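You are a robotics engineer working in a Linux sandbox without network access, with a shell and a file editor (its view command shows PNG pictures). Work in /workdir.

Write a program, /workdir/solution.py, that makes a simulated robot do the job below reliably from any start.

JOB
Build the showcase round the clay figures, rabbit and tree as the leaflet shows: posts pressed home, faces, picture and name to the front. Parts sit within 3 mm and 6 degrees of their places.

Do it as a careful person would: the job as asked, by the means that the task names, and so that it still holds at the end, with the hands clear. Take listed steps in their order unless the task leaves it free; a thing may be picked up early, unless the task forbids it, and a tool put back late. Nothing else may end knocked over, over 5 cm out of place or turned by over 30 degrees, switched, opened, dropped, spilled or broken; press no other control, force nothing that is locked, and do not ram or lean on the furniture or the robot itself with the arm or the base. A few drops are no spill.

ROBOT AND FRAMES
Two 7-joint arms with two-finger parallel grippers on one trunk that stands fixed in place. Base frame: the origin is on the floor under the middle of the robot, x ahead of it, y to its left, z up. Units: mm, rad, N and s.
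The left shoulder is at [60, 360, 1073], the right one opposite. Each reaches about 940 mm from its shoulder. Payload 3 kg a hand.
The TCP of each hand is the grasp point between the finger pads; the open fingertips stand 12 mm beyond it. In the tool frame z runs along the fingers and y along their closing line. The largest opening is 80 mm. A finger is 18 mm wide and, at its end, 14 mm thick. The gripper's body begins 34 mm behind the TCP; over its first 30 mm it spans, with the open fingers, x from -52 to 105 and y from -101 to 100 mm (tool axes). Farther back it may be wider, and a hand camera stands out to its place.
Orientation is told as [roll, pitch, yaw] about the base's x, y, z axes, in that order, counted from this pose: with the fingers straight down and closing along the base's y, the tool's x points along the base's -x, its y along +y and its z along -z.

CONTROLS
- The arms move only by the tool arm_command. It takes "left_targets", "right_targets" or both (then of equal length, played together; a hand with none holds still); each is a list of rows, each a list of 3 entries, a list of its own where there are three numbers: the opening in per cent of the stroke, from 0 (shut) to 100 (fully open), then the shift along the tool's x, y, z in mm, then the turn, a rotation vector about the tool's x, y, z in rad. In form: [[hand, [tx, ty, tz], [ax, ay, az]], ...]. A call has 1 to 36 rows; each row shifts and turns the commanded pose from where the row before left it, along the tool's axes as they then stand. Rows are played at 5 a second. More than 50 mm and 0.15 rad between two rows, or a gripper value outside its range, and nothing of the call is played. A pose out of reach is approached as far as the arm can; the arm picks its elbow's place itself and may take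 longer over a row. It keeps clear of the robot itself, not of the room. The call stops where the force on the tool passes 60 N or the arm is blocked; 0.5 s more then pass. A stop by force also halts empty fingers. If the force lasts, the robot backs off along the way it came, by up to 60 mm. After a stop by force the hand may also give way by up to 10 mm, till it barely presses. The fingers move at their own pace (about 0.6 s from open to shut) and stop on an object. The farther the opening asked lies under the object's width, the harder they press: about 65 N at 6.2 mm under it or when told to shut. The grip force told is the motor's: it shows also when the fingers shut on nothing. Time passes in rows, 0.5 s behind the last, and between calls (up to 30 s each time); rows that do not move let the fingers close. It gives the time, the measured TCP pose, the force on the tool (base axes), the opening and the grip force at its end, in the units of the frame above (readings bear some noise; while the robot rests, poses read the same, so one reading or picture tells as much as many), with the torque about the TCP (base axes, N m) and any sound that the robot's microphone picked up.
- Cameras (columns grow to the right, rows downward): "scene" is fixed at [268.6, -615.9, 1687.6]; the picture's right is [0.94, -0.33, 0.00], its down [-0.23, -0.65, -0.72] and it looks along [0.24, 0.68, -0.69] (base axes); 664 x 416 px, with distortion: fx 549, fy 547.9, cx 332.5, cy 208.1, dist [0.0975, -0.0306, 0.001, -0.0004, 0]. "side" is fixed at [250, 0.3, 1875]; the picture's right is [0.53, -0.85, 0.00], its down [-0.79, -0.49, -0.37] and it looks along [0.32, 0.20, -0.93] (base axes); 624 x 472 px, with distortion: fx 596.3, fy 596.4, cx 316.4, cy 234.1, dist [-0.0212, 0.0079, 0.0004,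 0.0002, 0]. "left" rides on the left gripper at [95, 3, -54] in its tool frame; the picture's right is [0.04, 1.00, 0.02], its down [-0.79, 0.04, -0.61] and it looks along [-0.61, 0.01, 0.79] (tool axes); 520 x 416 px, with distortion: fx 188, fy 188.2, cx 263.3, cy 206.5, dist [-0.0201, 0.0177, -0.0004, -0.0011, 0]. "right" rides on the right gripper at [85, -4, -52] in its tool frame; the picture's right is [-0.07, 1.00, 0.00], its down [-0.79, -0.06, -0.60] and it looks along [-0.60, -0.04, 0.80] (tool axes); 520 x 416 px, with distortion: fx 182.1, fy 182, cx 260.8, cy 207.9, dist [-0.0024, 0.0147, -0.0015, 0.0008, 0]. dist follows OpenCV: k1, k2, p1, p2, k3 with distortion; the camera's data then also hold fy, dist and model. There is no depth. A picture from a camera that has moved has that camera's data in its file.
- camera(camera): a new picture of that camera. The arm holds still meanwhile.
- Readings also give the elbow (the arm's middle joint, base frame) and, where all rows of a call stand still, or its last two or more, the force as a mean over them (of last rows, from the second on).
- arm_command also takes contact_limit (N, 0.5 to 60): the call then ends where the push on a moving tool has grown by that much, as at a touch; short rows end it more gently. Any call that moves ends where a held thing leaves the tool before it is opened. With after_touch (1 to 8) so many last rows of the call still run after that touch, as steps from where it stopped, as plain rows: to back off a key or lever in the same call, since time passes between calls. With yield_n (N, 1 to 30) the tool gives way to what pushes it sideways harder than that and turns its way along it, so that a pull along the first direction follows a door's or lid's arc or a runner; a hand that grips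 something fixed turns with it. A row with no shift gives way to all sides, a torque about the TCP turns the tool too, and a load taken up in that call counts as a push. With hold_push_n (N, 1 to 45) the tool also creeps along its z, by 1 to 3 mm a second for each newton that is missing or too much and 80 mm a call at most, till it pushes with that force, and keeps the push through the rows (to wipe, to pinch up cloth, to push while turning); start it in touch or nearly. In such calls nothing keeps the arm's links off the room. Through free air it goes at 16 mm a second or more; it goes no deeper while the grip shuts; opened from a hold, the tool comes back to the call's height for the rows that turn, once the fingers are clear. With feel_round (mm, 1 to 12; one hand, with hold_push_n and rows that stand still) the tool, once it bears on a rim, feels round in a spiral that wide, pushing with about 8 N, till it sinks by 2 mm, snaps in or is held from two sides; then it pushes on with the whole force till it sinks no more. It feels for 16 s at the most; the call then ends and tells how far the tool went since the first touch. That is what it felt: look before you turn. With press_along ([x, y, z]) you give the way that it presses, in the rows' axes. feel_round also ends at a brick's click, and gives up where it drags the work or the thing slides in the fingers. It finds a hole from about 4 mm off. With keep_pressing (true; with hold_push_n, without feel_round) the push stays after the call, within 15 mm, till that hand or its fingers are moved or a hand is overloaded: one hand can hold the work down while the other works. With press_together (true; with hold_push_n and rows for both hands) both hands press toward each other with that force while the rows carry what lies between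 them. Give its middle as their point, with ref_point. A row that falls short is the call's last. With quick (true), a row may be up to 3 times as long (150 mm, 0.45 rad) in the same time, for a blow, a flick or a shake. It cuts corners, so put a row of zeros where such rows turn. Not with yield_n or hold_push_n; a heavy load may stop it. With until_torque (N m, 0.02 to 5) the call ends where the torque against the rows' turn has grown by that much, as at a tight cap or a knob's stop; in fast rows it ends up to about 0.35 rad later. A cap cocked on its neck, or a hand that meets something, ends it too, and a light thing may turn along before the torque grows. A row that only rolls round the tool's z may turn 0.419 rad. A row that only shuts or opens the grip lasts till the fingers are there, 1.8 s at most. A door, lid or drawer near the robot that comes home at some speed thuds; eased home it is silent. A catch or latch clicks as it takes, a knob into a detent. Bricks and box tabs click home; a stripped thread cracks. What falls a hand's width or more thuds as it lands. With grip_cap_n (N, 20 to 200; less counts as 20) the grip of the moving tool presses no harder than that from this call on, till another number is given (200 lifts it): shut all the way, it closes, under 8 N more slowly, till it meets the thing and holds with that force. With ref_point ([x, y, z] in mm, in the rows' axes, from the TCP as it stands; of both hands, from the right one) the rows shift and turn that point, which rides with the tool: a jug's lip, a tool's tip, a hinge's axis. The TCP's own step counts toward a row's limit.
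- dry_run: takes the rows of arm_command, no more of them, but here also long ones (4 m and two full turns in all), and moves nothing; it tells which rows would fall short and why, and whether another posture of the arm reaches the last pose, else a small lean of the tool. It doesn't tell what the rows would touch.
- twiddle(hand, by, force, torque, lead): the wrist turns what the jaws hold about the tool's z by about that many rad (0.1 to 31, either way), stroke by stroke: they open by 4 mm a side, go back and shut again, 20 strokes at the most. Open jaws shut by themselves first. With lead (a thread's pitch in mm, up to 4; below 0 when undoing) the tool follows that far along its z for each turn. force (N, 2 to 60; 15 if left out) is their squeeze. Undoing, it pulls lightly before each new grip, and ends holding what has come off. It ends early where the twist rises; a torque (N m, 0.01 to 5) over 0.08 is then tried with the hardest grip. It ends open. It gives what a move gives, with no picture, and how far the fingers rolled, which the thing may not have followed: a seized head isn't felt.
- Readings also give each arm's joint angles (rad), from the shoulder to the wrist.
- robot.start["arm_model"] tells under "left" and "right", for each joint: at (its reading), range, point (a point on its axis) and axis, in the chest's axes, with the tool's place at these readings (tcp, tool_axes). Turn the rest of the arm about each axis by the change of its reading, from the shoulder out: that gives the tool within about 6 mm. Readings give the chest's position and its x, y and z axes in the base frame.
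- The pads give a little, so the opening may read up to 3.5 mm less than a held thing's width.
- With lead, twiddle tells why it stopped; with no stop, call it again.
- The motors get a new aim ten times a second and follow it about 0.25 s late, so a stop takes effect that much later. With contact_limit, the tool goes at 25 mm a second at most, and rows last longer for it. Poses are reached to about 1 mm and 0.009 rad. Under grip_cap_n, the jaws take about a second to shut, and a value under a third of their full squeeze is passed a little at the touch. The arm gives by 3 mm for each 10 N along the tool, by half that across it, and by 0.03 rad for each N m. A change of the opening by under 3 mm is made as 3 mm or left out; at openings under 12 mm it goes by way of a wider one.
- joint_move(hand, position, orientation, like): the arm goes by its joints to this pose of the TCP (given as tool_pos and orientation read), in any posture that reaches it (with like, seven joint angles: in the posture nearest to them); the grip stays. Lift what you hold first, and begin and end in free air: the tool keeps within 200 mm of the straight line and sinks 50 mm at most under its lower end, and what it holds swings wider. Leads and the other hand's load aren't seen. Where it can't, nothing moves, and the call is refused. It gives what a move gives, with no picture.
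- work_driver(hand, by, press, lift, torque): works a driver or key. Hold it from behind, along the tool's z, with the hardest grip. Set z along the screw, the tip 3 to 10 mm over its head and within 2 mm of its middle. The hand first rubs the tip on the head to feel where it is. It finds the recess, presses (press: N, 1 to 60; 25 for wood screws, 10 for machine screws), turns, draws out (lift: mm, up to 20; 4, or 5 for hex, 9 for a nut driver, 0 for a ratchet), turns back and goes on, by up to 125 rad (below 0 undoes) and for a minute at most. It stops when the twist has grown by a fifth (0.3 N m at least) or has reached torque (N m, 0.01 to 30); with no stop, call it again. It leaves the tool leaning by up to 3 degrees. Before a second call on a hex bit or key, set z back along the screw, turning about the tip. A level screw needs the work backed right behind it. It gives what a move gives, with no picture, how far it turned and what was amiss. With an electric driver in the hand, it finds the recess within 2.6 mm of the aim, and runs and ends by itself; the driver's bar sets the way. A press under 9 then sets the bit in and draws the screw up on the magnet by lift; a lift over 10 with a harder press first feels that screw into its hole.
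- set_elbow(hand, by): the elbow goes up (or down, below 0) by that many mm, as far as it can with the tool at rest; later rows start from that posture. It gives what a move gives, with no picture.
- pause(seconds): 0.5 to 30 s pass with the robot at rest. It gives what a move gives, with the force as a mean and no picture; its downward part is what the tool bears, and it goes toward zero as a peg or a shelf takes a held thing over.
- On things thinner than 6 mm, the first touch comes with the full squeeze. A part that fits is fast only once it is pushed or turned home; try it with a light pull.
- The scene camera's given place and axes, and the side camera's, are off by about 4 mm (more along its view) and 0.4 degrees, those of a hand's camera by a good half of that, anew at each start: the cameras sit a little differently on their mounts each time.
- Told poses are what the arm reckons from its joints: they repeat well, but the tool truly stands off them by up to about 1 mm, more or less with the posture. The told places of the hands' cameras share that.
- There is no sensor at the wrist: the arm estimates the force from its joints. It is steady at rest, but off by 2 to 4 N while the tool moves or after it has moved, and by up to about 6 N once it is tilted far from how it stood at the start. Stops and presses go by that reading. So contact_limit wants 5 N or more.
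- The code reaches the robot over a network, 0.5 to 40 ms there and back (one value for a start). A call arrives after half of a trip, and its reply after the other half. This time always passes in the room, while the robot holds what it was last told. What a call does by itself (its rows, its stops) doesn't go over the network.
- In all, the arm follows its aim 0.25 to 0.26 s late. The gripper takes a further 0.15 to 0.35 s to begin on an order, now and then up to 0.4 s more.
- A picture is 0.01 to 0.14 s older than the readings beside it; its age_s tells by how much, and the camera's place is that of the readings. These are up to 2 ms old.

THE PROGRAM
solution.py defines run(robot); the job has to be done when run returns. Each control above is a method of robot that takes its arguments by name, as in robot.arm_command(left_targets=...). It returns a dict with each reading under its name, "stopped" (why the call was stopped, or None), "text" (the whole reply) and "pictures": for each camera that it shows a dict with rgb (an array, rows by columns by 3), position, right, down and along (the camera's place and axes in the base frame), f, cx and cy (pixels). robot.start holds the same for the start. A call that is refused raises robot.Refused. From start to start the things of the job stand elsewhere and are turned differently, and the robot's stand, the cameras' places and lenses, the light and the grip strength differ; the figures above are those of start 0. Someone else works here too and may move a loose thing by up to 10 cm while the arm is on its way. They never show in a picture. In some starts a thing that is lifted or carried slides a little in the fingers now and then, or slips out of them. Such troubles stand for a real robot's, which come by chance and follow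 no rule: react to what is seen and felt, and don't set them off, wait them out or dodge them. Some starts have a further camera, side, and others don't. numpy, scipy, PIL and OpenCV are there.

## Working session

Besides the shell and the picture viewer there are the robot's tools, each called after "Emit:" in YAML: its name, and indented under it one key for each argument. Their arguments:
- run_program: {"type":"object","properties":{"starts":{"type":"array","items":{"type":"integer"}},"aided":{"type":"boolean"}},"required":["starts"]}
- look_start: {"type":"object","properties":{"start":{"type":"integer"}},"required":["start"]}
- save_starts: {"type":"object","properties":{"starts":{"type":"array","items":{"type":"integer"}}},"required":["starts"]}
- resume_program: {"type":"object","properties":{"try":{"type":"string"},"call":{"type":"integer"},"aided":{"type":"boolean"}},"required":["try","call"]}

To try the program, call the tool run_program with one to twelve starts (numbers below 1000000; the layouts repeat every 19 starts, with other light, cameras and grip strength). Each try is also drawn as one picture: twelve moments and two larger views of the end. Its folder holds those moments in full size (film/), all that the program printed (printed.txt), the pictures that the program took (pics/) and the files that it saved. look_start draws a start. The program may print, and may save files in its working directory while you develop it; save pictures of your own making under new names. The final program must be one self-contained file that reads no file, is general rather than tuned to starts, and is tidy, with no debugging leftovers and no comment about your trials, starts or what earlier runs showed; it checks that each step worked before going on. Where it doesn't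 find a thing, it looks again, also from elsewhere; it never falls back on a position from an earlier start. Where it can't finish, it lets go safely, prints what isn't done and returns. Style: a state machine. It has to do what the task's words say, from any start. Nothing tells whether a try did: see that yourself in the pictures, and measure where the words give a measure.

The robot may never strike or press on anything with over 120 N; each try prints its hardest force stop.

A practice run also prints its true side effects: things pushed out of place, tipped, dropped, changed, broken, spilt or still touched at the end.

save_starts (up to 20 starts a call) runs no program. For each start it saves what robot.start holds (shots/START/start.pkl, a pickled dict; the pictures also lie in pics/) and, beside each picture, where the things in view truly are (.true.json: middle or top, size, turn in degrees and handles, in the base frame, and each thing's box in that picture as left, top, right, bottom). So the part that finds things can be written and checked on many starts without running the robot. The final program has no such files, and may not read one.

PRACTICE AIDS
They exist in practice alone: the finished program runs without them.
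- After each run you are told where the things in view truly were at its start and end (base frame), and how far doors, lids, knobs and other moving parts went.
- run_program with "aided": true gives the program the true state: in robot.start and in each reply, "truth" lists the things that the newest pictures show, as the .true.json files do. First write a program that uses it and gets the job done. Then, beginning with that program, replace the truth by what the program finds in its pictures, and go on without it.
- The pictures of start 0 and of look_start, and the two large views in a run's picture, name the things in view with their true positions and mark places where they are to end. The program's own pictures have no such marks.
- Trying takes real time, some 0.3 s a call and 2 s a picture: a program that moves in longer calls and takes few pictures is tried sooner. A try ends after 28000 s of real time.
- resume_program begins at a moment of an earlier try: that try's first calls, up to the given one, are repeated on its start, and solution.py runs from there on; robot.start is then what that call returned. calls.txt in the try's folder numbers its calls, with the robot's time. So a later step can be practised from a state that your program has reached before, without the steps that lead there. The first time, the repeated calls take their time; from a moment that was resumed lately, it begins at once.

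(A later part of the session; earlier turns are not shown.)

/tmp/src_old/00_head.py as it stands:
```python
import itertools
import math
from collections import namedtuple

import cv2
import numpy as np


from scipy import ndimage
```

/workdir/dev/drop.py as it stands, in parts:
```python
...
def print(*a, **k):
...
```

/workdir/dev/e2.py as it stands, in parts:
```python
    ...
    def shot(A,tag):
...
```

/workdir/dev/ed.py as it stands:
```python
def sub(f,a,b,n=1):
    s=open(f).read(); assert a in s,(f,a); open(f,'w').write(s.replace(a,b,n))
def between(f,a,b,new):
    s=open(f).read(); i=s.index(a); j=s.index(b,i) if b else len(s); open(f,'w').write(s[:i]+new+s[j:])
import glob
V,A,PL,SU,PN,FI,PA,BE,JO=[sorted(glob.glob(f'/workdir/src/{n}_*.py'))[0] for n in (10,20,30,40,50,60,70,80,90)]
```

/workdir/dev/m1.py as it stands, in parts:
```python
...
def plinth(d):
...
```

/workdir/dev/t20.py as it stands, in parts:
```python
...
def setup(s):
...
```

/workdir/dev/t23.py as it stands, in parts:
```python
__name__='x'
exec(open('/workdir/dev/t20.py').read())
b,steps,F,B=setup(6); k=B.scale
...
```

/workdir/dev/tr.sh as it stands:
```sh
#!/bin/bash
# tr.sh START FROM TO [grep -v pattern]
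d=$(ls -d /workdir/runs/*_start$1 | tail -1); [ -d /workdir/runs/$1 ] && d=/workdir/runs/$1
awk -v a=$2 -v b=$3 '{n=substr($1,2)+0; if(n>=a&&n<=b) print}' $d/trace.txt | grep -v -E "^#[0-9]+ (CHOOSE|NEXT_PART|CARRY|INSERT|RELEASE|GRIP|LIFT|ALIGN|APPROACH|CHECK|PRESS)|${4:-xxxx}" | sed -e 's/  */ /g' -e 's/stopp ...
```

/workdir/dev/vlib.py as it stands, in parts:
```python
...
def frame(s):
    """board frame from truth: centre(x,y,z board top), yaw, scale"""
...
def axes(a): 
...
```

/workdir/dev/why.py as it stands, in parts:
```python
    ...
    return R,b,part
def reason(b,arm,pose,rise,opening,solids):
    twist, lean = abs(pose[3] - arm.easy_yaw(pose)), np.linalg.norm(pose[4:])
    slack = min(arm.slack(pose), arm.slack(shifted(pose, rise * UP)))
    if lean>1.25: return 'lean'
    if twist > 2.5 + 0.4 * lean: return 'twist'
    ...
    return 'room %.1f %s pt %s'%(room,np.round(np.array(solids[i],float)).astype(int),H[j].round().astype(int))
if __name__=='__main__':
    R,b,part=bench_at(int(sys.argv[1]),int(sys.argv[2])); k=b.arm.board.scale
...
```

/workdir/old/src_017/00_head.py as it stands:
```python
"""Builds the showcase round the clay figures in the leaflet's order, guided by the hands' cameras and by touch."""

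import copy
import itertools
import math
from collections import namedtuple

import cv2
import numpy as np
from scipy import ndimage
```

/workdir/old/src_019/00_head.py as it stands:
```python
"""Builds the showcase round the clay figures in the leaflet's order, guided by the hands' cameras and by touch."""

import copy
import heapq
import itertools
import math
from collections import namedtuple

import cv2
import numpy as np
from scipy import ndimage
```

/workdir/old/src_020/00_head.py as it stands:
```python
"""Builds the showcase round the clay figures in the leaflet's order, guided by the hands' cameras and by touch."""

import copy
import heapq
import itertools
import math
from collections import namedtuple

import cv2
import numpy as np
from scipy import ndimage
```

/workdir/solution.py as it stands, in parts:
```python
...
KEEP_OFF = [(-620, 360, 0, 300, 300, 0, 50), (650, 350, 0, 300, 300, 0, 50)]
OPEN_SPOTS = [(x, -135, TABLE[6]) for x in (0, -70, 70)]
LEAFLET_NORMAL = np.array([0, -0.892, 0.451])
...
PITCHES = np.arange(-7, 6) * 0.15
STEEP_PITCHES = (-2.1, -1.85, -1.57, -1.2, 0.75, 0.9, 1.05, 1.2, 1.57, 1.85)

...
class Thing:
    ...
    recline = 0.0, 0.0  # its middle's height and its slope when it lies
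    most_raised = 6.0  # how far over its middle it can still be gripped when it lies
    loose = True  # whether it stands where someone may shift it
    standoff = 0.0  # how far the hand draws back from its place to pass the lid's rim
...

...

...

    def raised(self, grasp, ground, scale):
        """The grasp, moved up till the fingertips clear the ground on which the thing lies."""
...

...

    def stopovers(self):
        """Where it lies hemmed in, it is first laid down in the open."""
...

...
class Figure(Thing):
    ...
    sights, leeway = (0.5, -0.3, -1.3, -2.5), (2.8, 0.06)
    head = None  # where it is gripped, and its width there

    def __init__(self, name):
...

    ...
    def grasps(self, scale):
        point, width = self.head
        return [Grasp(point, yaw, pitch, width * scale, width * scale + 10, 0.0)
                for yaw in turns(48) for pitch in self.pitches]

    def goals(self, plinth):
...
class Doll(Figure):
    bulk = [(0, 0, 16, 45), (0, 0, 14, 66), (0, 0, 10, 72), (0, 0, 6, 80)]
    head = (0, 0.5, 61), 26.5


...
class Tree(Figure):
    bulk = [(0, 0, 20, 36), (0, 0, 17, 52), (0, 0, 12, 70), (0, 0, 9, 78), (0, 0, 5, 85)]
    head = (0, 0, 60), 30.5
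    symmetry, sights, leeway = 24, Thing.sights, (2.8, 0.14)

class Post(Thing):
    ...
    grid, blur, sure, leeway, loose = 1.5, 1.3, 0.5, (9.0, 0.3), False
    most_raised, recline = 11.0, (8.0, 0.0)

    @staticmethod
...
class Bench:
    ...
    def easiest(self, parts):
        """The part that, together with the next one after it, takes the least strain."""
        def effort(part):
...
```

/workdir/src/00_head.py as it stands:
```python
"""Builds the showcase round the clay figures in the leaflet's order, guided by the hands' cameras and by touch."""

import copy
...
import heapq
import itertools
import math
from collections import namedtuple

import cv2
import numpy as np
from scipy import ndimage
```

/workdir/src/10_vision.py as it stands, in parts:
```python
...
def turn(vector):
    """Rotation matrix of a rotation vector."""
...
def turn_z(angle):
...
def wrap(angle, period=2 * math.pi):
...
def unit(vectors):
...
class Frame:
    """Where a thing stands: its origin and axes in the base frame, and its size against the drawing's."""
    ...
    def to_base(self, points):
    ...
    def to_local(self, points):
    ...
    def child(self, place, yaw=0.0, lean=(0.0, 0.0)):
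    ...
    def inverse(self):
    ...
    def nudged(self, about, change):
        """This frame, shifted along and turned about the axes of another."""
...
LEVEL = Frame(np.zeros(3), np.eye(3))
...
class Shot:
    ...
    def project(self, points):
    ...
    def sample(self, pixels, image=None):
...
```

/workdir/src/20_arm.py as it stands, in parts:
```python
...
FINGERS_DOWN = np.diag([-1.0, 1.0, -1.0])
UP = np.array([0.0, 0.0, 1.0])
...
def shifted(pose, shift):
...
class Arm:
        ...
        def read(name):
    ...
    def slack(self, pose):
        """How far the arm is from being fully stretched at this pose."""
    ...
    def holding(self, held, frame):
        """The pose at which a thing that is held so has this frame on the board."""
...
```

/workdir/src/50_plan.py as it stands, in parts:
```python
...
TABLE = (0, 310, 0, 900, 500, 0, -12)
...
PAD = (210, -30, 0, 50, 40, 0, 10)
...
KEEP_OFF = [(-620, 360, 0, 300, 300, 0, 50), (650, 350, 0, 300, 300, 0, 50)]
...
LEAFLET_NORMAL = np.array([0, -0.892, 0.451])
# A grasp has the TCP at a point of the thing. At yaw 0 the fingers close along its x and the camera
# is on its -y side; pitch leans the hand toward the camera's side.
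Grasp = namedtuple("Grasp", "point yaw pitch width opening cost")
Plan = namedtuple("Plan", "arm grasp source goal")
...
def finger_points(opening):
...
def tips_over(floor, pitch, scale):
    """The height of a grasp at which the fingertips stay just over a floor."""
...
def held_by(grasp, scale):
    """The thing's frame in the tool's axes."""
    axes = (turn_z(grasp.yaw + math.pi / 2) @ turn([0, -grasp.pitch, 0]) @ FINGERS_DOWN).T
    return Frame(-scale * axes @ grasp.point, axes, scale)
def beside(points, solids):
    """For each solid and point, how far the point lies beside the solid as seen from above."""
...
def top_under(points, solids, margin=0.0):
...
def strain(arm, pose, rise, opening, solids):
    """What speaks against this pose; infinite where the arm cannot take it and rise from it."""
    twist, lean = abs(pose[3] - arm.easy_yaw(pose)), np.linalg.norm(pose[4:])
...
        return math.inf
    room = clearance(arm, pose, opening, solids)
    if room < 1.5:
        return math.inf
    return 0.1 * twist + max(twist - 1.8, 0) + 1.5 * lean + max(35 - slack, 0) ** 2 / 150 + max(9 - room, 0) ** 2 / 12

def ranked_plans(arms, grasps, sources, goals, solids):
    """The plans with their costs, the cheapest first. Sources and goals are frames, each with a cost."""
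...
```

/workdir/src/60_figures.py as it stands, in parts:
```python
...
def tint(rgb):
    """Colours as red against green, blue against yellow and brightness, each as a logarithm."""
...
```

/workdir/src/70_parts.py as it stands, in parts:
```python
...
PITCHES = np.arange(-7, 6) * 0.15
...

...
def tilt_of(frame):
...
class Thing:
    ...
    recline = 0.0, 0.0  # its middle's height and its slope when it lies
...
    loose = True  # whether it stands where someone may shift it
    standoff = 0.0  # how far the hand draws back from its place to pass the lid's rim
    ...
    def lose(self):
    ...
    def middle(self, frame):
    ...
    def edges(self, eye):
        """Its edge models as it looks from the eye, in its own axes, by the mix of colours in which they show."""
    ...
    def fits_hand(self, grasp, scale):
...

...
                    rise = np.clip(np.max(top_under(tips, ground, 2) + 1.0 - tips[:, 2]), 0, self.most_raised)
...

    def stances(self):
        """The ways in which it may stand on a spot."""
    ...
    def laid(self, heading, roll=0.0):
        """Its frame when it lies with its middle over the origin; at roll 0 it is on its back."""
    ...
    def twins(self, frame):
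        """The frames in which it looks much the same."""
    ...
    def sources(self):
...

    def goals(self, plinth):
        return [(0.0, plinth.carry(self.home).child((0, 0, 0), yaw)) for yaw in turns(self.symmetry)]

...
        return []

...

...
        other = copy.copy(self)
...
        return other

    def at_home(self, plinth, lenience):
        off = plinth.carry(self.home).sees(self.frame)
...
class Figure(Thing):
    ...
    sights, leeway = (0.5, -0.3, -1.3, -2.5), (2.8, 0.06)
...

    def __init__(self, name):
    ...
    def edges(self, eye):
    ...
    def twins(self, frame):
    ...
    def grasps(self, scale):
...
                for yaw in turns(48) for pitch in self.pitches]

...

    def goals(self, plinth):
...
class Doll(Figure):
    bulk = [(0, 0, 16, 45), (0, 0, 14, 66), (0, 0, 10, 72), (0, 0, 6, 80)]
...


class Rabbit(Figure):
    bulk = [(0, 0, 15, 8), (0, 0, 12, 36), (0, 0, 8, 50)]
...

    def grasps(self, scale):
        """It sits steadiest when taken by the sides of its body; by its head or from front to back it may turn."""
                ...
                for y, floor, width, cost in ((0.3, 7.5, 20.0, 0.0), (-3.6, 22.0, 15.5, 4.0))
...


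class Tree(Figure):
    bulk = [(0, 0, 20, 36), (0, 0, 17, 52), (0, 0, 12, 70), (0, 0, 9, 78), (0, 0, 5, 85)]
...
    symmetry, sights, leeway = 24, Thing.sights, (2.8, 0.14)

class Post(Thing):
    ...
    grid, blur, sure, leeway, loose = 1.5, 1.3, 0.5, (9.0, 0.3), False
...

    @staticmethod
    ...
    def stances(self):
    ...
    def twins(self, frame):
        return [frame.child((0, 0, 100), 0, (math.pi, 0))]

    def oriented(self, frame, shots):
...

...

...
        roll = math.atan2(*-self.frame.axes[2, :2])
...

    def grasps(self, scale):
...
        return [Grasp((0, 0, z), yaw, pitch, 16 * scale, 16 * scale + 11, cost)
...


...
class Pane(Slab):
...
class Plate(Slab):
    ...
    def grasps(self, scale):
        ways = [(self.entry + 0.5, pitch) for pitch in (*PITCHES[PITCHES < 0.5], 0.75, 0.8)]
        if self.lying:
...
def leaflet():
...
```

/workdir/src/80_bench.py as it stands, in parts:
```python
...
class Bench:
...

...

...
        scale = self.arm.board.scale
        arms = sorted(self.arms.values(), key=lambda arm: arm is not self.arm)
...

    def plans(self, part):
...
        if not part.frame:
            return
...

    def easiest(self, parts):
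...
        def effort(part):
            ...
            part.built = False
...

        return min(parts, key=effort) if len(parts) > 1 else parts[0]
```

```bash
cd /workdir && python dev/moves.py 357 | cut -c1-170 | head -40; dev/tr.sh 357 325 372 "measure plinth|REVIEW|RECOVER|SCAN|s0.[0-1]" | cut -c1-140
```

```text
357 46 heard thud carry
357 191 heard thud carry
357 323 heard thud carry
357 green clay tree #322-329 [44. 32. 59.] -> [-137.  180.    5.] yaw -146.0 -140.0 tilt 103 | post lift ['carry', 'recover', 'review']
357 pink clay figure #828-837 [-41.   2.  57.] -> [-41.   1.  94.] yaw -93.0 -93.0 tilt 1 | post inspect ['choose', 'approach', 'grip', 'lift']
357 purple clay figure #828-837 [-0.  2. 57.] -> [-0.  2. 94.] yaw -92.0 -92.0 tilt 1 | post inspect ['choose', 'approach', 'grip', 'lift']
357 white clay rabbit #828-837 [ 45. -13.  41.] -> [ 45. -13.  81.] yaw -92.0 -91.0 tilt 1 | post inspect ['choose', 'approach', 'grip', 'lift']
357 oblong showcase plinth #828-837 [-0. -0. 11.] -> [ 1. -0. 49.] yaw -93.0 -93.0 tilt 1 | post inspect ['choose', 'approach', 'grip', 'lift']
357 pink clay figure #837-847 [-41.   1.  94.] -> [-41.   1.  57.] yaw -93.0 -93.0 tilt 0 | post lift ['recover', 'review']
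357 purple clay figure #837-847 [-0.  2. 94.] -> [-0.  2. 57.] yaw -92.0 -92.0 tilt 0 | post lift ['recover', 'review']
357 white clay rabbit #837-847 [ 45. -13.  81.] -> [ 45. -13.  41.] yaw -91.0 -91.0 tilt 0 | post lift ['recover', 'review']
357 oblong showcase plinth #837-847 [ 1. -0. 49.] -> [-0. -0. 11.] yaw -93.0 -93.0 tilt 0 | post lift ['recover', 'review']
357 pink clay figure #857-866 [-41.   1.  57.] -> [-40.   0.  93.] yaw -93.0 -92.0 tilt 1 | post inspect ['choose', 'approach', 'grip', 'lift']
357 purple clay figure #857-866 [-0.  2. 57.] -> [ 1.  1. 94.] yaw -92.0 -91.0 tilt 1 | post inspect ['choose', 'approach', 'grip', 'lift']
357 white clay rabbit #857-866 [ 45. -13.  41.] -> [ 46. -13.  81.] yaw -91.0 -91.0 tilt 1 | post inspect ['choose', 'approach', 'grip', 'lift']
357 oblong showcase plinth #857-866 [-0. -0. 11.] -> [ 2. -1. 48.] yaw -93.0 -92.0 tilt 1 | post inspect ['choose', 'approach', 'grip', 'lift']
357 pink clay figure #866-876 [-40.   0.  93.] -> [-41.   0.  57.] yaw -92.0 -92.0 tilt 0 | post lift ['recover', 'review']
357 purple clay figure #866-876 [ 1.  1. 94.] -> [-0.  1. 57.] yaw -91.0 -91.0 tilt 0 | post lift ['recover', 'review']
357 white clay rabbit #866-876 [ 46. -13.  81.] -> [ 45. -13.  41.] yaw -91.0 -90.0 tilt 0 | post lift ['recover', 'review']
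357 oblong showcase plinth #866-876 [ 2. -1. 48.] -> [-0. -1. 11.] yaw -92.0 -92.0 tilt 0 | post lift ['recover', 'review']
357 pink clay figure #886-895 [-41.   0.  57.] -> [-41.  -1.  94.] yaw -92.0 -92.0 tilt 1 | post inspect ['choose', 'approach', 'grip', 'lift']
357 purple clay figure #886-895 [-0.  1. 57.] -> [-0.  1. 94.] yaw -91.0 -91.0 tilt 1 | post inspect ['choose', 'approach', 'grip', 'lift']
357 white clay rabbit #886-895 [ 45. -13.  41.] -> [ 46. -14.  81.] yaw -90.0 -90.0 tilt 1 | post inspect ['choose', 'approach', 'grip', 'lift']
357 oblong showcase plinth #886-895 [-0. -1. 11.] -> [ 1. -2. 48.] yaw -92.0 -91.0 tilt 1 | post inspect ['choose', 'approach', 'grip', 'lift']
357 pink clay figure #895-905 [-41.  -1.  94.] -> [-41.   0.  57.] yaw -92.0 -92.0 tilt 0 | post lift ['recover', 'review']
357 purple clay figure #895-905 [-0.  1. 94.] -> [-0.  2. 57.] yaw -91.0 -91.0 tilt 0 | post lift ['recover', 'review']
357 white clay rabbit #895-905 [ 46. -14.  81.] -> [ 45. -13.  41.] yaw -90.0 -90.0 tilt 0 | post lift ['recover', 'review']
357 oblong showcase plinth #895-905 [ 1. -2. 48.] -> [ 1. -0. 11.] yaw -91.0 -92.0 tilt 0 | post lift ['recover', 'review']
357 pink clay figure #915-924 [-41.   0.  57.] -> [-40.   0.  94.] yaw -92.0 -92.0 tilt 0 | post inspect ['choose', 'approach', 'grip', 'lift']
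357 purple clay figure #915-924 [-0.  2. 57.] -> [-0.  1. 94.] yaw -91.0 -90.0 tilt 0 | post inspect ['choose', 'approach', 'grip', 'lift']
357 white clay rabbit #915-924 [ 45. -13.  41.] -> [ 46. -13.  81.] yaw -90.0 -90.0 tilt 0 | post inspect ['choose', 'approach', 'grip', 'lift']
357 oblong showcase plinth #915-924 [ 1. -0. 11.] -> [ 1. -1. 49.] yaw -92.0 -91.0 tilt 0 | post inspect ['choose', 'approach', 'grip', 'lift']
357 925 heard thud carry
357 pink clay figure #924-926 [-40.   0.  94.] -> [-93.  79.  99.] yaw -92.0 49.0 tilt 168 | post lift ['carry', 'align']
357 purple clay figure #924-926 [-0.  1. 94.] -> [ 10. 185.   2.] yaw -90.0 -179.0 tilt 92 | post lift ['carry', 'align']
357 green clay tree #924-926 [-137.  180.    5.] -> [-139.  192.    4.] yaw -140.0 -38.0 tilt 103 | post lift ['carry', 'align']
357 white clay rabbit #924-926 [ 46. -13.  81.] -> [-112.   94.   87.] yaw -90.0 118.0 tilt 132 | post lift ['carry', 'align']
357 painted blue backdrop #924-926 [-196.  139.   52.] -> [-255.  140.   52.] yaw -93.0 -92.0 tilt 0 | post lift ['carry', 'align']
357 wide clear pane #924-926 [-195.   94.   52.] -> [-259.   91.   52.] yaw -93.0 -93.0 tilt 6 | post lift ['carry', 'align']
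357 showcase lid #924-926 [202. -17.  23.] -> [178.  -8.  23.] yaw -80.0 -80.0 tilt 0 | post lift ['carry', 'align']
#325 !! Setback: the right arm did not get there (dropped post)
#332 measure rabbit 2 s0.66 (43.8 -12.9 16.9) y5.3 t0.0 d0.3 | true (43.7 -13.7 17.0) y6 t0
#332 measure tree 2 s-0.79 (54.8 45.3 17.0) y0.1 t0.0 d17.8 | LIES t103 err [-148.5 -187.6 55.4]
#332 measure pink figure 2 s0.62 (-41.6 2.2 17.0) y-0.4 t0.0 d0.9 | true (-41.5 2.2 17.1) y0 t0
#332 measure purple figure 2 s0.64 (-0.5 2.0 17.0) y1.7 t0.0 d0.4 | true (-0.3 1.6 17.0) y1 t0
#337 search tree lying s0.34 (-268.9 177.5 -38.9) y-91.5 t71.3 cpu 11.6 | LIES t103 err [ 1.7 95. -31.5]
#341 search tree lying s0.29 (-132.8 128.1 16.8) y48.9 t108.8 cpu 4.9 | LIES t103 err [-23.6 28.7 -2.4]
#345 search tree s-0.03 (-124.9 181.7 -12.0) y-0.3 t0.0 cpu 0.4 | LIES t103 err [ 1.5 -11.3 25.6]
#345 search tree lying s0.32 (-201.2 205.3 -21.5) y-91.2 t93.6 cpu 10.8 | LIES t103 err [ 26.5 22.1 -30.3]
#349 search tree lying s0.32 (-183.5 154.2 -0.2) y101.6 t82.8 cpu 9.3 | LIES t103 err [-29.9 92.8 -0.3]
#362 search tree s0.33 (-119.8 172.2 -12.0) y-0.3 t0.0 cpu 0.5 | LIES t103 err [ -9.1 -16.6 25.7]
#362 search tree lying s0.53 (-188.3 188.6 -18.4) y-89.4 t81.4 cpu 7.9 | LIES t103 err [ 9.5 9.5 -17.7]
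#362 INSPECT tree t=776
#371 !! Setback: the tree was not found
```

```bash
cd /workdir && cp -r src old/src_020
cat > /tmp/e.py <<'E'
exec(open('/workdir/dev/ed.py').read())
# planner
sub(PN,'''OPEN_SPOTS = [(x, -135, TABLE[6]) for x in (0, -70, 70)]''',
 '''OPEN_SPOTS = [(x, -135, TABLE[6]) for x in (0, -140, 140)] + [(-190, -55, 0), (PAD[0], PAD[1], PAD[6])]''')
sub(PN,'''    slack = min(arm.slack(pose), arm.slack(shifted(pose, rise * UP)))
    if twist > 2.5 + 0.4 * lean or slack < 10 or lean > 1.25:''',
'''    slack, fold = sorted([arm.slack(pose), arm.slack(shifted(pose, rise * UP))])
    if twist > 2.5 + 0.4 * lean or slack < 10 or fold > 465 or lean > 1.25:''')
# things
sub(PA,'''STEEP_PITCHES = (-2.1, -1.85, -1.57, -1.2, 0.75, 0.9, 1.05, 1.2, 1.57, 1.85)''',
'''STEEP_PITCHES = (-2.35, -2.1, -1.85, -1.57, -1.35, -1.2, -1.1, 0.75, 0.9, 1.05, 1.2, 1.4, 1.57, 1.8, 2.0)''')
between(PA,'''    def stopovers(self):''','''    def at_home(''','''    def stands(self):
        """The ways in which it may be stood up on a spot, to be taken anew."""
        return []

    def beds(self):
        """The ways in which it may be laid down on a spot, the same side up as it lies now."""
        return [self.laid(heading, math.atan2(*-self.frame.axes[2, :2])) for heading in turns(8)]

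    def moved_to(self, frame):
        other = copy.copy(self)
        other.frame = frame
        return other

''')
between(PA,'''    def raised(self, grasp''','''    def stances(self):''','''    def low_grasps(self, ground, scale):
        """Its grasps when it lies: from above, with the fingertips clear of the ground, and with less play if need be."""
        for grasp in self.grasps(scale):
            tool = self.frame.carry(held_by(grasp, scale).inverse())
            if tool.axes[2, 2] < -0.6 and abs(tool.axes[2, 1]) < self.most_rolled:
                for less, cost in ((0, 0.0), (grasp.opening - grasp.width - 5, 3.0)):
                    tips = tool.to_base(finger_points(grasp.opening - less))
                    rise = np.clip(np.max(top_under(tips, ground, 2) + 1.0 - tips[:, 2]), 0, self.most_raised)
                    yield grasp._replace(point=grasp.point + rise * self.frame.axes[2], opening=grasp.opening - less,
                                         cost=grasp.cost + cost + rise / 5)

''')
sub(PA,'''    most_raised = 6.0  # how far over its middle it can still be gripped when it lies
''','''    most_raised, most_rolled = 8.0, 0.3  # how far over its middle, and how aslant, it can be gripped when it lies
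''')
sub(PA,'''    head = None  # where it is gripped, and its width there
''','''    holds = []  # where it is gripped, with its width there; all but the first only serve when it lies
''')
sub(PA,'''        point, width = self.head
        return [Grasp(point, yaw, pitch, width * scale, width * scale + 10, 0.0)
                for yaw in turns(48) for pitch in self.pitches]
''','''        return [Grasp(point, yaw, pitch, width * scale, width * scale + 10, rank)
                for rank, (point, width) in enumerate(self.holds if self.lying else self.holds[:1])
                for yaw in turns(48) for pitch in self.pitches]

    def stands(self):
        return [LEVEL.child((0, 0, 0), yaw) for yaw in turns(12)]
''')
sub(PA,'''    head = (0, 0.5, 61), 26.5
''','''    holds = [((0, 0.5, 61), 26.5), ((0, 0, 27), 28.0), ((0, 0, 5), 30.0)]
''')
sub(PA,'''    head = (0, 0, 60), 30.5
''','''    holds = [((0, 0, 60), 30.5), ((0, 0, 31), 39.0), ((0, 0, 5), 30.0)]
''')
sub(PA,'''    bulk = [(0, 0, 15, 8), (0, 0, 12, 36), (0, 0, 8, 50)]

''','''    bulk = [(0, 0, 15, 8), (0, 0, 12, 36), (0, 0, 8, 50)]
    holds = [((0, 0, 5), 30.0)]

''')
sub(PA,'''                for yaw in turns(48) for pitch in self.pitches]


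class Tree''','''                for yaw in turns(48) for pitch in self.pitches] + (super().grasps(scale) if self.lying else [])


class Tree''')
sub(PA,'''    most_raised, recline = 11.0, (8.0, 0.0)
''','''    most_raised, most_rolled, recline = 13.0, 0.72, (8.0, 0.0)
''')
sub(PA,'''        return [frame.child((0, 0, 100), 0, (math.pi, 0))]

    def grasps(self, scale):
        return [Grasp((0, 0, z), yaw, pitch, 16 * scale, 16 * scale + 11, cost)
                for z, cost in ((78, 0.0), (90, 0.6), (55, 1.0)) for yaw in turns(4) for pitch in self.pitches]
''','''        return [frame.child((0, 0, 100), 0, (math.pi, 0))]

    def oriented(self, frame, shots):
        """Where it lies, the brass pin tells its top."""
        def yellow(way):
            pin = way.to_base([(x, y, z) for x in (-1, 1) for y in (-1, 1) for z in (103, 105, 107)])
            return sum(np.sum(np.sort(-tint(shot.sample(shot.project(pin)))[:, 1])[-6:]) for shot in shots)

        return max([frame, *self.twins(frame)], key=yellow) if tilt_of(frame) > 0.3 else frame

    def beds(self):
        roll = math.atan2(*-self.frame.axes[2, :2])
        return [self.laid(heading, roll - wrap(roll, math.pi / 2)) for heading in turns(8)]

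    def grasps(self, scale):
        heights = [(78, 0.0), (90, 0.6), (55, 1.0)] + [(32, 1.5), (12, 2.5)] * self.lying
        return [Grasp((0, 0, z), yaw, pitch, 16 * scale, 16 * scale + 11, cost)
                for z, cost in heights for yaw in turns(4) for pitch in self.pitches]
''')
# bench
between(BE,'''    def plans(self, part):''','''    def easiest(''','''    def in_the_open(self, part, stances, cost):
        """The part in each stance on each of the open spots where it has room, with a cost."""
        solids = self.solids(part)
        for spot, stance in itertools.product(OPEN_SPOTS, stances):
            hull = stance.shifted(spot).to_base(part.hull())
            if top_under(hull, solids, 6).max() <= spot[2] and beside(hull, [TABLE]).max() < 0:
                yield cost, stance.shifted(spot)

    def plans_to(self, part, goals, solids):
        scale = self.arm.board.scale
        arms = sorted(self.arms.values(), key=lambda arm: arm is not self.arm)
        grasps = part.low_grasps([solid for solid in solids if solid[6] < 25], scale) if part.lying else part.grasps(scale)
        return ranked_plans(arms, [grasp for grasp in grasps if part.fits_hand(grasp, scale)], part.sources(), goals, solids)

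    def plans(self, part):
        """The ways to take the part on; where it lies hemmed in, it is first laid where it can be stood up from."""
        if not part.frame:
            return
        solids, goals = self.solids(part), part.goals(self.plinth.frame)
        if part.lying:
            goals += self.in_the_open(part, part.stands(), 12.0)
        yield from self.plans_to(part, goals, solids)
        if part.lying:
            leads_on = functools.cache(lambda bed: any(self.plans_to(part.moved_to(bed), goals, solids)))
            beds = list(self.in_the_open(part, part.beds(), 25.0))
            yield from (match for match in self.plans_to(part, beds, solids) if leads_on(match[1].goal))

''')
sub(BE,'''        """The part that, together with the next one after it, takes the least strain."""''','''        """The part that, together with the next one after it, takes the least strain; one that lies goes first."""''')
sub(BE,'''            return 1.2 * first + second
''','''            return 1.2 * first + second - 15 * (first < NO_PLAN[0] and part.lying)
''')
sub('/workdir/src/00_head.py','import copy\n','import copy\nimport functools\n')
E
python /tmp/e.py && python --version && cat > dev/lie.py <<'E'
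# planner check for fallen parts at random landing poses.  lie.py KIND N SEED
__n=__name__; __name__='x'
exec(open('/workdir/dev/t20.py').read())
src=open('/workdir/dev/why.py').read(); exec(src[src.index('def reason'):src.index('if __name__')]); from collections import Counter
def case(kind,rng):
    while True:
        s=int(rng.integers(19)); S=setup(s)
        if S: break
    b,steps,F,B=S
    cls={'fig':Figure,'post':Post,'plate':Plate}[kind]; p=rng.choice([q for q in b.parts if isinstance(q,cls)])
    for q in b.parts:
        b.note(q,B.carry(F[q]))
        if b.parts.index(q)<b.parts.index(p): q.built=True; q.frame=q.home
    b.stock=[]; sol=b.solids(p); low=[x for x in sol if x[6]<25]; tall=[x for x in sol if x[6]>=25]
    r={'Doll':14,'Rabbit':12,'Tree':18,'Post':8,'Plate':2}[type(p).__name__]
    while True:
        t=max(rng.uniform(-.6,1),0); goal=p.home.origin if kind!='plate' or rng.random()<.5 else np.array([215,-45,0])
        xy=(F[p].origin*(1-t)+goal*t+rng.normal(0,35,3))*(1,1,0)
        f=p.laid(rng.uniform(0,7),rng.uniform(0,7) if kind=='fig' else np.pi*rng.integers(2)).shifted(xy)
        m=p.middle(f); ax=unit(f.axes[:,2]*(1,1,0)); L=(p.height+p.foot)/2; u=np.linspace(-L,L,15); P=m+np.outer(u,ax)
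        if kind=='plate':
            P=f.to_base(p.hull()); g=top_under(P,sol,0)
            if np.ptp(g)>0 or g[0]>25: continue
            f=f.shifted(g[0]*UP)
        else:
            if beside(P,tall).min()<r: continue
            g=top_under(P,low,0); g2=top_under(P,low,r)
            best=min(((np.max(g-k*u),k) for k in np.linspace(-.5,.5,41)),key=lambda x:x[0]+abs(x[1])*.01)
            if np.max(g2-best[1]*u)>best[0]+3: continue
            f=f.nudged(Frame(m,np.eye(3)),np.r_[0,0,best[0]+r-m[2],np.cross(ax,UP)*np.arctan(best[1])])
        if np.min(b.arm.leaflet.to_local(f.to_base(p.hull()))@LEAFLET_NORMAL)>0: break
    p.frame=f; p.lose(); return s,b,p
def chain(b,p):
    out=[]
    for hop in range(5):
        c,plan=next(b.plans(p),NO_PLAN)
        if not plan: return False,out
        a,g,src,goal=plan; p.frame=goal; p.fallen=p.lying; b.arm=a
        out.append('%s z%d p%.2f>%s'%(a.side[0],g.point[2],g.pitch,('bed%d' if p.lying else 'up%d')%p.middle(goal)[0]))
        if p.at_home(b.plinth.frame,0): return True,out
    return False,out
if __n=='__main__':
    rng=np.random.default_rng(int(sys.argv[3])); T=Counter(); cpu=[]
    for i in range(int(sys.argv[2])):
        s,b,p=case(sys.argv[1],rng); f=p.frame; t0=time.process_time(); ok,out=chain(b,p); cpu.append(time.process_time()-t0); T[ok,len(out)]+=1
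        if not ok or '-v' in sys.argv: print('OK' if ok else 'NO',i,'L%d'%s,p.name[:6],p.middle(f).round(),'ax%d'%np.degrees(np.arctan2(f.axes[1,2],f.axes[0,2])),'t%d'%np.degrees(tilt_of(f)),out,flush=True)
    print(sys.argv[1],sorted(T.items()),'cpu mean %.0f max %.0f'%(np.mean(cpu),max(cpu)))
E
export OMP_NUM_THREADS=1; (timeout 560 python dev/lie.py fig 40 1 > /tmp/l1.txt 2>&1 & (timeout 280 python dev/lie.py post 40 1; timeout 280 python dev/lie.py plate 40 1) > /tmp/l2.txt 2>&1; wait); cat /tmp/l1.txt /tmp/l2.txt
```

```text
Python 3.13.15
NO 3 L8 pink f [-130.    8.   14.] ax75 t95 []
NO 4 L5 tree [-131.  -42.   18.] ax65 t95 []
NO 6 L15 tree [-71.  10.  40.] ax61 t95 []
NO 15 L8 purple [-87.  21.  36.] ax-78 t95 []
NO 18 L17 pink f [-81. 129.  14.] ax27 t95 []
NO 19 L1 pink f [-257.  -41.   14.] ax116 t95 []
NO 21 L9 pink f [-177.  -54.   14.] ax-158 t95 []
NO 31 L7 pink f [-251.  -72.   14.] ax142 t95 []
NO 38 L16 pink f [-227.  -38.   14.] ax161 t95 []
fig [((False, 0), 9), ((True, 1), 12), ((True, 2), 17), ((True, 3), 2)] cpu mean 2 max 6
NO 6 L17 post [10. 64. 30.] ax176 t90 []
NO 7 L12 post [87. 13. 30.] ax-100 t90 []
NO 8 L10 post [ 98. 106.   8.] ax168 t90 []
NO 10 L4 post [249. 104.  17.] ax-38 t99 []
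NO 15 L6 post [272. 165.  14.] ax122 t106 []
NO 17 L7 post [167. 128.  22.] ax53 t90 []
NO 24 L11 post [109. 178.   2.] ax22 t95 []
NO 25 L1 post [101. 106.   8.] ax-15 t90 []
NO 33 L11 post [208. 116.  19.] ax26 t80 []
NO 36 L13 post [159. 117.  20.] ax59 t78 []
NO 39 L16 post [ 82. 136.  17.] ax5 t82 []
post [((False, 0), 11), ((True, 1), 9), ((True, 2), 20)] cpu mean 1 max 1
NO 1 L10 name p [151.  34.   2.] ax88 t90 []
NO 3 L9 name p [267.  71.   2.] ax-166 t90 []
NO 4 L14 name p [126.   7.   2.] ax134 t90 []
NO 5 L0 name p [165.  50.   2.] ax-151 t90 []
NO 6 L17 name p [104.  83.   2.] ax69 t90 []
NO 9 L10 name p [185.  32.   2.] ax-89 t90 []
NO 10 L18 name p [166.  76.   2.] ax-154 t90 []
NO 12 L17 name p [169.  78.   2.] ax-21 t90 []
NO 13 L7 name p [161.  38.   2.] ax96 t90 []
NO 15 L5 name p [145.  83.   2.] ax15 t90 []
NO 16 L4 name p [123.  72.   2.] ax156 t90 []
NO 17 L17 name p [104.  85.   2.] ax5 t90 []
NO 19 L8 name p [157.  43.   2.] ax47 t90 []
NO 23 L16 name p [156.  49.   2.] ax121 t90 []
NO 24 L2 name p [152.  76.   2.] ax5 t90 []
NO 25 L2 name p [258.  44.   2.] ax59 t90 []
NO 28 L17 name p [144.  36.   2.] ax125 t90 []
NO 29 L11 name p [163.  48.   2.] ax12 t90 []
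NO 30 L10 name p [166.  28.   2.] ax-73 t90 []
NO 33 L15 name p [108.  44.   2.] ax-177 t90 []
NO 34 L15 name p [150.  34.   2.] ax-97 t90 []
NO 35 L4 name p [135.  76.   2.] ax-162 t90 []
NO 38 L6 name p [180.  36.   2.] ax82 t90 []
NO 39 L13 name p [116.   1.   2.] ax1 t90 []
plate [((False, 0), 24), ((True, 2), 8), ((True, 3), 7), ((True, 4), 1)] cpu mean 1 max 3
```

```bash
cd /workdir && cat > /tmp/e.py <<'E'
exec(open('/workdir/dev/ed.py').read())
sub(PN,'''# is on its -y side; pitch leans the hand toward the camera's side.
Grasp = namedtuple("Grasp", "point yaw pitch width opening cost")''','''# is on its -y side; pitch leans the hand toward the camera's side, and roll turns all that about the thing's y.
Grasp = namedtuple("Grasp", "point yaw pitch width opening cost roll", defaults=[0.0])''')
sub(PN,'''    axes = (turn_z(grasp.yaw + math.pi / 2) @ turn([0, -grasp.pitch, 0]) @ FINGERS_DOWN).T''',
'''    axes = (turn([0, grasp.roll, 0]) @ turn_z(grasp.yaw + math.pi / 2) @ turn([0, -grasp.pitch, 0]) @ FINGERS_DOWN).T''')
between(PA,'''        ways = [(self.entry + 0.5, pitch)''','''    def goals(self, plinth):
        """The hand can only''','''        """It is taken by its ends; where it lies, it may also be taken by its long edges."""
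        ways = [(self.entry + 0.5, pitch) for pitch in (*PITCHES[PITCHES < 0.5], 0.75, 0.8)]
        if self.lying:
            ways = [(0.5, pitch) for pitch in STEEP_PITCHES]
        return ([Grasp((0, y, tips_over(floor, pitch, scale)), yaw, pitch, 60 * scale, 60 * scale + 14, abs(y) / 4)
                 for y in (0, -3) for yaw in turns(2) for floor, pitch in ways]
                + [Grasp((x, 0, 13), yaw, pitch, 26 * scale, 26 * scale + 12, abs(x) / 8, roll)
                   for x in spaced(20, 10) for roll in (-math.pi / 2, math.pi / 2) for yaw in turns(2)
                   for pitch in (1.0, 1.3, 1.57, 1.85) if self.lying])

''')
sub('/workdir/dev/lie.py',''',out,flush=True)''',''',out,why(b,p) if not ok else '',flush=True)''')
sub('/workdir/dev/lie.py','''def chain(''','''def why(b,p):
    k=b.arm.board.scale; S=b.solids(p); best=(-999,'unreach')
    for g in p.low_grasps([s for s in S if s[6]<25],k) if p.lying else p.grasps(k):
        for a in b.arms.values():
            r=reason(b,a,a.holding(held_by(g,k),p.sources()[0][1]),60,g.opening,S)
            v=99 if r=='ok' else float(r.split()[1]) if r[:4] in ('room','leaf') else -999
            if v>best[0] and p.fits_hand(g,k): best=(v,'p%.2f '%g.pitch+' '.join(r.split()))
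    return best[1]
def chain(''')
E
python /tmp/e.py; export OMP_NUM_THREADS=1; (timeout 560 python dev/lie.py fig 40 1 > /tmp/l1.txt 2>&1 & (timeout 280 python dev/lie.py post 40 1; timeout 280 python dev/lie.py plate 40 1) > /tmp/l2.txt 2>&1; wait); cat /tmp/l1.txt /tmp/l2.txt | sed 's/  */ /g'
```

```text
NO 3 L8 pink f [-130. 8. 14.] ax75 t95 [] p1.80 room -0.8 [-196 1 0 45 2 0 101] pt [-21 53 -47]
NO 4 L5 tree [-131. -42. 18.] ax65 t95 [] p-1.85 ok
NO 6 L15 tree [-71. 10. 40.] ax61 t95 [] p1.40 ok
NO 15 L8 purple [-87. 21. 36.] ax-78 t95 [] p1.80 room 1.3 [-196 49 0 45 2 0 101] pt [ 0 -65 -35]
NO 18 L17 pink f [-81. 129. 14.] ax27 t95 [] p1.20 leaflet -1
NO 19 L1 pink f [-257. -41. 14.] ax116 t95 [] p1.57 room -0.7 [-194 0 0 45 2 0 101] pt [ 0 -53 -70]
NO 21 L9 pink f [-177. -54. 14.] ax-158 t95 [] p-1.57 room -0.2 [-195 2 0 45 2 0 101] pt [-10 65 -70]
NO 31 L7 pink f [-251. -72. 14.] ax142 t95 [] p1.40 ok
NO 38 L16 pink f [-227. -38. 14.] ax161 t95 [] p-1.85 room -0.3 [-196 3 0 45 2 0 101] pt [-21 65 -35]
fig [((False, 0), 9), ((True, 1), 12), ((True, 2), 17), ((True, 3), 2)] cpu mean 2 max 6
NO 6 L17 post [10. 64. 30.] ax176 t90 [] p1.80 room -8.3 [ 0 2 0 0 0 14 83] pt [ 10 65 -35]
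NO 7 L12 post [87. 13. 30.] ax-100 t90 [] p1.05 room -0.3 [ 0 2 0 0 0 14 83] pt [ 21 -77 -35]
NO 8 L10 post [ 98. 106. 8.] ax168 t90 [] p-1.85 room -4.6 [ 75 60 0 8 8 0 122] pt [ 21 -53 -35]
NO 10 L4 post [249. 104. 17.] ax-38 t99 [] p-1.85 room 1.0 [275 133 3 8 8 0 114] pt [-32 -43 -80]
NO 15 L6 post [272. 165. 14.] ax122 t106 [] p1.80 room -1.9 [229 134 3 8 8 0 114] pt [-21 53 -70]
NO 17 L7 post [167. 128. 22.] ax53 t90 [] p1.80 room 0.9 [135 135 3 8 8 0 114] pt [-38 18 -64]
NO 24 L11 post [109. 178. 2.] ax22 t95 [] unreach
NO 25 L1 post [101. 106. 8.] ax-15 t90 [] p-1.57 room -3.6 [135 135 0 8 8 0 114] pt [-21 -42 -70]
NO 33 L11 post [208. 116. 19.] ax26 t80 [] p1.05 room 0.8 [181 135 3 8 8 0 114] pt [ 9 25 12]
NO 36 L13 post [159. 117. 20.] ax59 t78 [] p1.40 ok
NO 39 L16 post [ 82. 136. 17.] ax5 t82 [] p-1.57 room -7.2 [181 135 0 8 8 0 114] pt [ 80 10 -60]
post [((False, 0), 11), ((True, 1), 9), ((True, 2), 20)] cpu mean 1 max 1
NO 4 L14 name p [126. 7. 2.] ax134 t90 [] p1.00 room -4.0 [210 -30 0 50 40 0 10] pt [ -9 -30 7]
NO 9 L10 name p [185. 32. 2.] ax-89 t90 [] p0.90 room -0.6 [ 0 10 0 85 52 0 128] pt [ 21 -101 -35]
NO 10 L18 name p [166. 76. 2.] ax-154 t90 [] p2.00 room -0.3 [205 135 0 85 15 0 14] pt [ 9 -46 7]
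NO 16 L4 name p [123. 72. 2.] ax156 t90 [] p1.57 room -3.0 [ 0 10 0 85 52 0 128] pt [-32 -43 -80]
NO 29 L11 name p [163. 48. 2.] ax12 t90 [] p-1.57 room -2.0 [210 -30 0 50 40 0 10] pt [ 9 45 12]
NO 30 L10 name p [166. 28. 2.] ax-73 t90 [] p1.85 room -1.4 [210 -30 0 50 40 0 10] pt [ 9 30 7]
NO 33 L15 name p [108. 44. 2.] ax-177 t90 [] p2.00 room -8.6 [ 0 10 0 85 52 0 128] pt [-53 -9 -45]
NO 35 L4 name p [135. 76. 2.] ax-162 t90 [] p1.85 room -39.5 [ 0 10 0 85 52 0 128] pt [ 32 101 -80]
NO 38 L6 name p [180. 36. 2.] ax82 t90 [] p1.85 room -1.4 [210 -30 0 50 40 0 10] pt [ 9 34 12]
NO 39 L13 name p [116. 1. 2.] ax1 t90 [] p-1.10 room 0.4 [210 -30 0 50 40 0 10] pt [104 0 -46]
plate [((False, 0), 10), ((True, 2), 8), ((True, 3), 17), ((True, 4), 5)] cpu mean 2 max 8
```

```bash
cd /workdir && cat > /tmp/e.py <<'E'
exec(open('/workdir/dev/ed.py').read())
sub(PN,'''    if room < 1.5:
        return math.inf
    return 0.1 * twist + max(twist - 1.8, 0) + 1.5 * lean + max(35 - slack, 0) ** 2 / 150 + max(9 - room, 0) ** 2 / 12''',
'''    tightness = math.inf if room < -0.5 else 40 * (room < 1.5) + max(9 - room, 0) ** 2 / 12
    return 0.1 * twist + max(twist - 1.8, 0) + 1.5 * lean + max(35 - slack, 0) ** 2 / 150 + tightness''')
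between(PA,'STEEP_PITCHES = ','\n','STEEP_PITCHES = np.r_[-1.1, math.pi / 2 + np.arange(-7, 7) * 0.115, -math.pi / 2 + np.arange(-7, 4) * 0.115]')
between(BE,'''        if part.lying:
            goals +=''','''    def easiest(''','''        if not part.lying:
            return self.plans_to(part, goals, solids)
        goals += self.in_the_open(part, part.stands(), 12.0)
        leads_on = functools.cache(lambda bed: next(self.plans_to(part.moved_to(bed), goals, solids), NO_PLAN)[0] < 40)
        beds = [(cost + 2 * drop, bed.shifted(drop * UP)) for cost, bed in self.in_the_open(part, part.beds(), 15.0)
                if leads_on(bed) for drop in (0, 5)]
        return self.plans_to(part, goals + beds, solids)

''')
sub(BE,'''        leads_on = functools.cache(lambda bed: next(self.plans_to(part.moved_to(bed), goals, solids), NO_PLAN)[0] < 40)
        beds = [(cost + 2 * drop, bed.shifted(drop * UP)) for cost, bed in self.in_the_open(part, part.beds(), 15.0)
                if leads_on(bed) for drop in (0, 5)]
        return self.plans_to(part, goals + beds, solids)
''','''        if not leads_on(part.frame):
            goals += [(20 + 2 * drop, bed.shifted(drop * UP)) for bed in self.in_the_open(part, part.beds())
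                      if leads_on(bed) for drop in (0, 5)]
        return self.plans_to(part, goals, solids)
''')
sub(BE,'''        if not part.frame:
            return
        solids, goals = self.solids(part), part.goals(self.plinth.frame)
        if not part.lying:
            return self.plans_to(part, goals, solids)
        goals += self.in_the_open(part, part.stands(), 12.0)
        if not leads_on(part.frame):
''','''        def leads_on(frame):
            return next(self.plans_to(part.moved_to(frame), goals, solids), NO_PLAN)[0] < 35

        if not part.frame:
            return iter(())
        solids, goals = self.solids(part), part.goals(self.plinth.frame)
        if part.lying:
            goals += [(12, stand) for stand in self.in_the_open(part, part.stands())]
        if part.lying and not leads_on(part.frame):
''')
sub(BE,'def in_the_open(self, part, stances, cost):','def in_the_open(self, part, stances):')
sub(BE,'where it has room, with a cost."""','where it has room."""')
sub(BE,'yield cost, stance.shifted(spot)','yield stance.shifted(spot)')
sub('/workdir/src/00_head.py','import functools\n','')
E
python /tmp/e.py; export OMP_NUM_THREADS=1; (timeout 570 python dev/lie.py fig 40 1 -v > /tmp/l1.txt 2>&1 & (timeout 280 python dev/lie.py post 40 1 -v; timeout 290 python dev/lie.py plate 40 1 -v) > /tmp/l2.txt 2>&1; wait); cat /tmp/l1.txt /tmp/l2.txt | grep -v ^OK | sed 's/  */ /g'; grep -h "^OK.*name" /tmp/l2.txt | head -8;  cat /tmp/l1.txt /tmp/l2.txt | grep -o "bed[-0-9]*" | sort | uniq -c
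```

```text
NO 3 L8 pink f [-130. 8. 14.] ax75 t95 [] p-1.92 room -0.6 [-196 1 0 45 2 0 101] pt [ 10 -101 -35]
NO 19 L1 pink f [-257. -41. 14.] ax116 t95 [] p1.57 room -0.8 [-194 0 0 45 2 0 101] pt [ 0 -53 -70]
fig [((False, 0), 2), ((True, 1), 14), ((True, 2), 19), ((True, 3), 5)] cpu mean 12 max 39
NO 6 L17 post [10. 64. 30.] ax176 t90 [] p-1.80 room -8.3 [ 0 2 0 0 0 14 83] pt [-10 -65 -35]
NO 8 L10 post [ 98. 106. 8.] ax168 t90 [] p-2.03 room -3.7 [ 75 60 0 8 8 0 122] pt [ 21 -53 -35]
NO 15 L6 post [272. 165. 14.] ax122 t106 [] p1.80 room -1.8 [229 134 3 8 8 0 114] pt [-21 53 -70]
NO 24 L11 post [109. 178. 2.] ax22 t95 [] unreach
NO 25 L1 post [101. 106. 8.] ax-15 t90 [] p-1.57 room -3.6 [135 135 0 8 8 0 114] pt [-21 -42 -70]
NO 39 L16 post [ 82. 136. 17.] ax5 t82 [] p1.69 leaflet -7
post [((False, 0), 6), ((True, 1), 10), ((True, 2), 24)] cpu mean 4 max 6
NO 4 L14 name p [126. 7. 2.] ax134 t90 [] p1.00 room -4.0 [210 -30 0 50 40 0 10] pt [ -9 -30 7]
NO 9 L10 name p [185. 32. 2.] ax-89 t90 [] p0.88 room -0.6 [ 0 10 0 85 52 0 128] pt [ 21 -101 -35]
OK 0 L8 name p [127.  28.   2.] ax20 t90 ['r z16 p-1.10>up215', 'r z25 p0.75>up0'] 
OK 1 L10 name p [151.  34.   2.] ax88 t90 ['r z13 p1.85>bed210', 'r z15 p-1.10>up215', 'r z24 p-0.90>up0'] 
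OK 2 L8 name p [127.  70.   2.] ax20 t90 ['r z15 p-1.23>up215', 'r z25 p0.75>up0'] 
OK 3 L9 name p [267.  71.   2.] ax-166 t90 ['r z13 p1.57>bed210', 'r z17 p-1.10>up215', 'r z25 p-0.75>up0'] 
OK 5 L0 name p [165.  50.   2.] ax-151 t90 ['l z13 p1.00>bed140', 'l z14 p-1.23>up215', 'l z24 p0.75>up0'] 
OK 6 L17 name p [104.  83.   2.] ax69 t90 ['l z13 p1.00>bed210', 'l z15 p-1.23>up215', 'l z21 p0.00>up215', 'l z24 p0.75>up0'] 
OK 7 L15 name p [166.  48.   2.] ax-124 t90 ['r z13 p-1.80>bed210', 'r z14 p-1.23>up215', 'r z23 p-0.90>up0'] 
OK 8 L14 name p [239. -21.  12.] ax179 t90 ['l z14 p-1.23>up215', 'l z24 p0.75>up0'] 
      8 bed-140
      1 bed-190
     20 bed0
      5 bed140
      4 bed210
```

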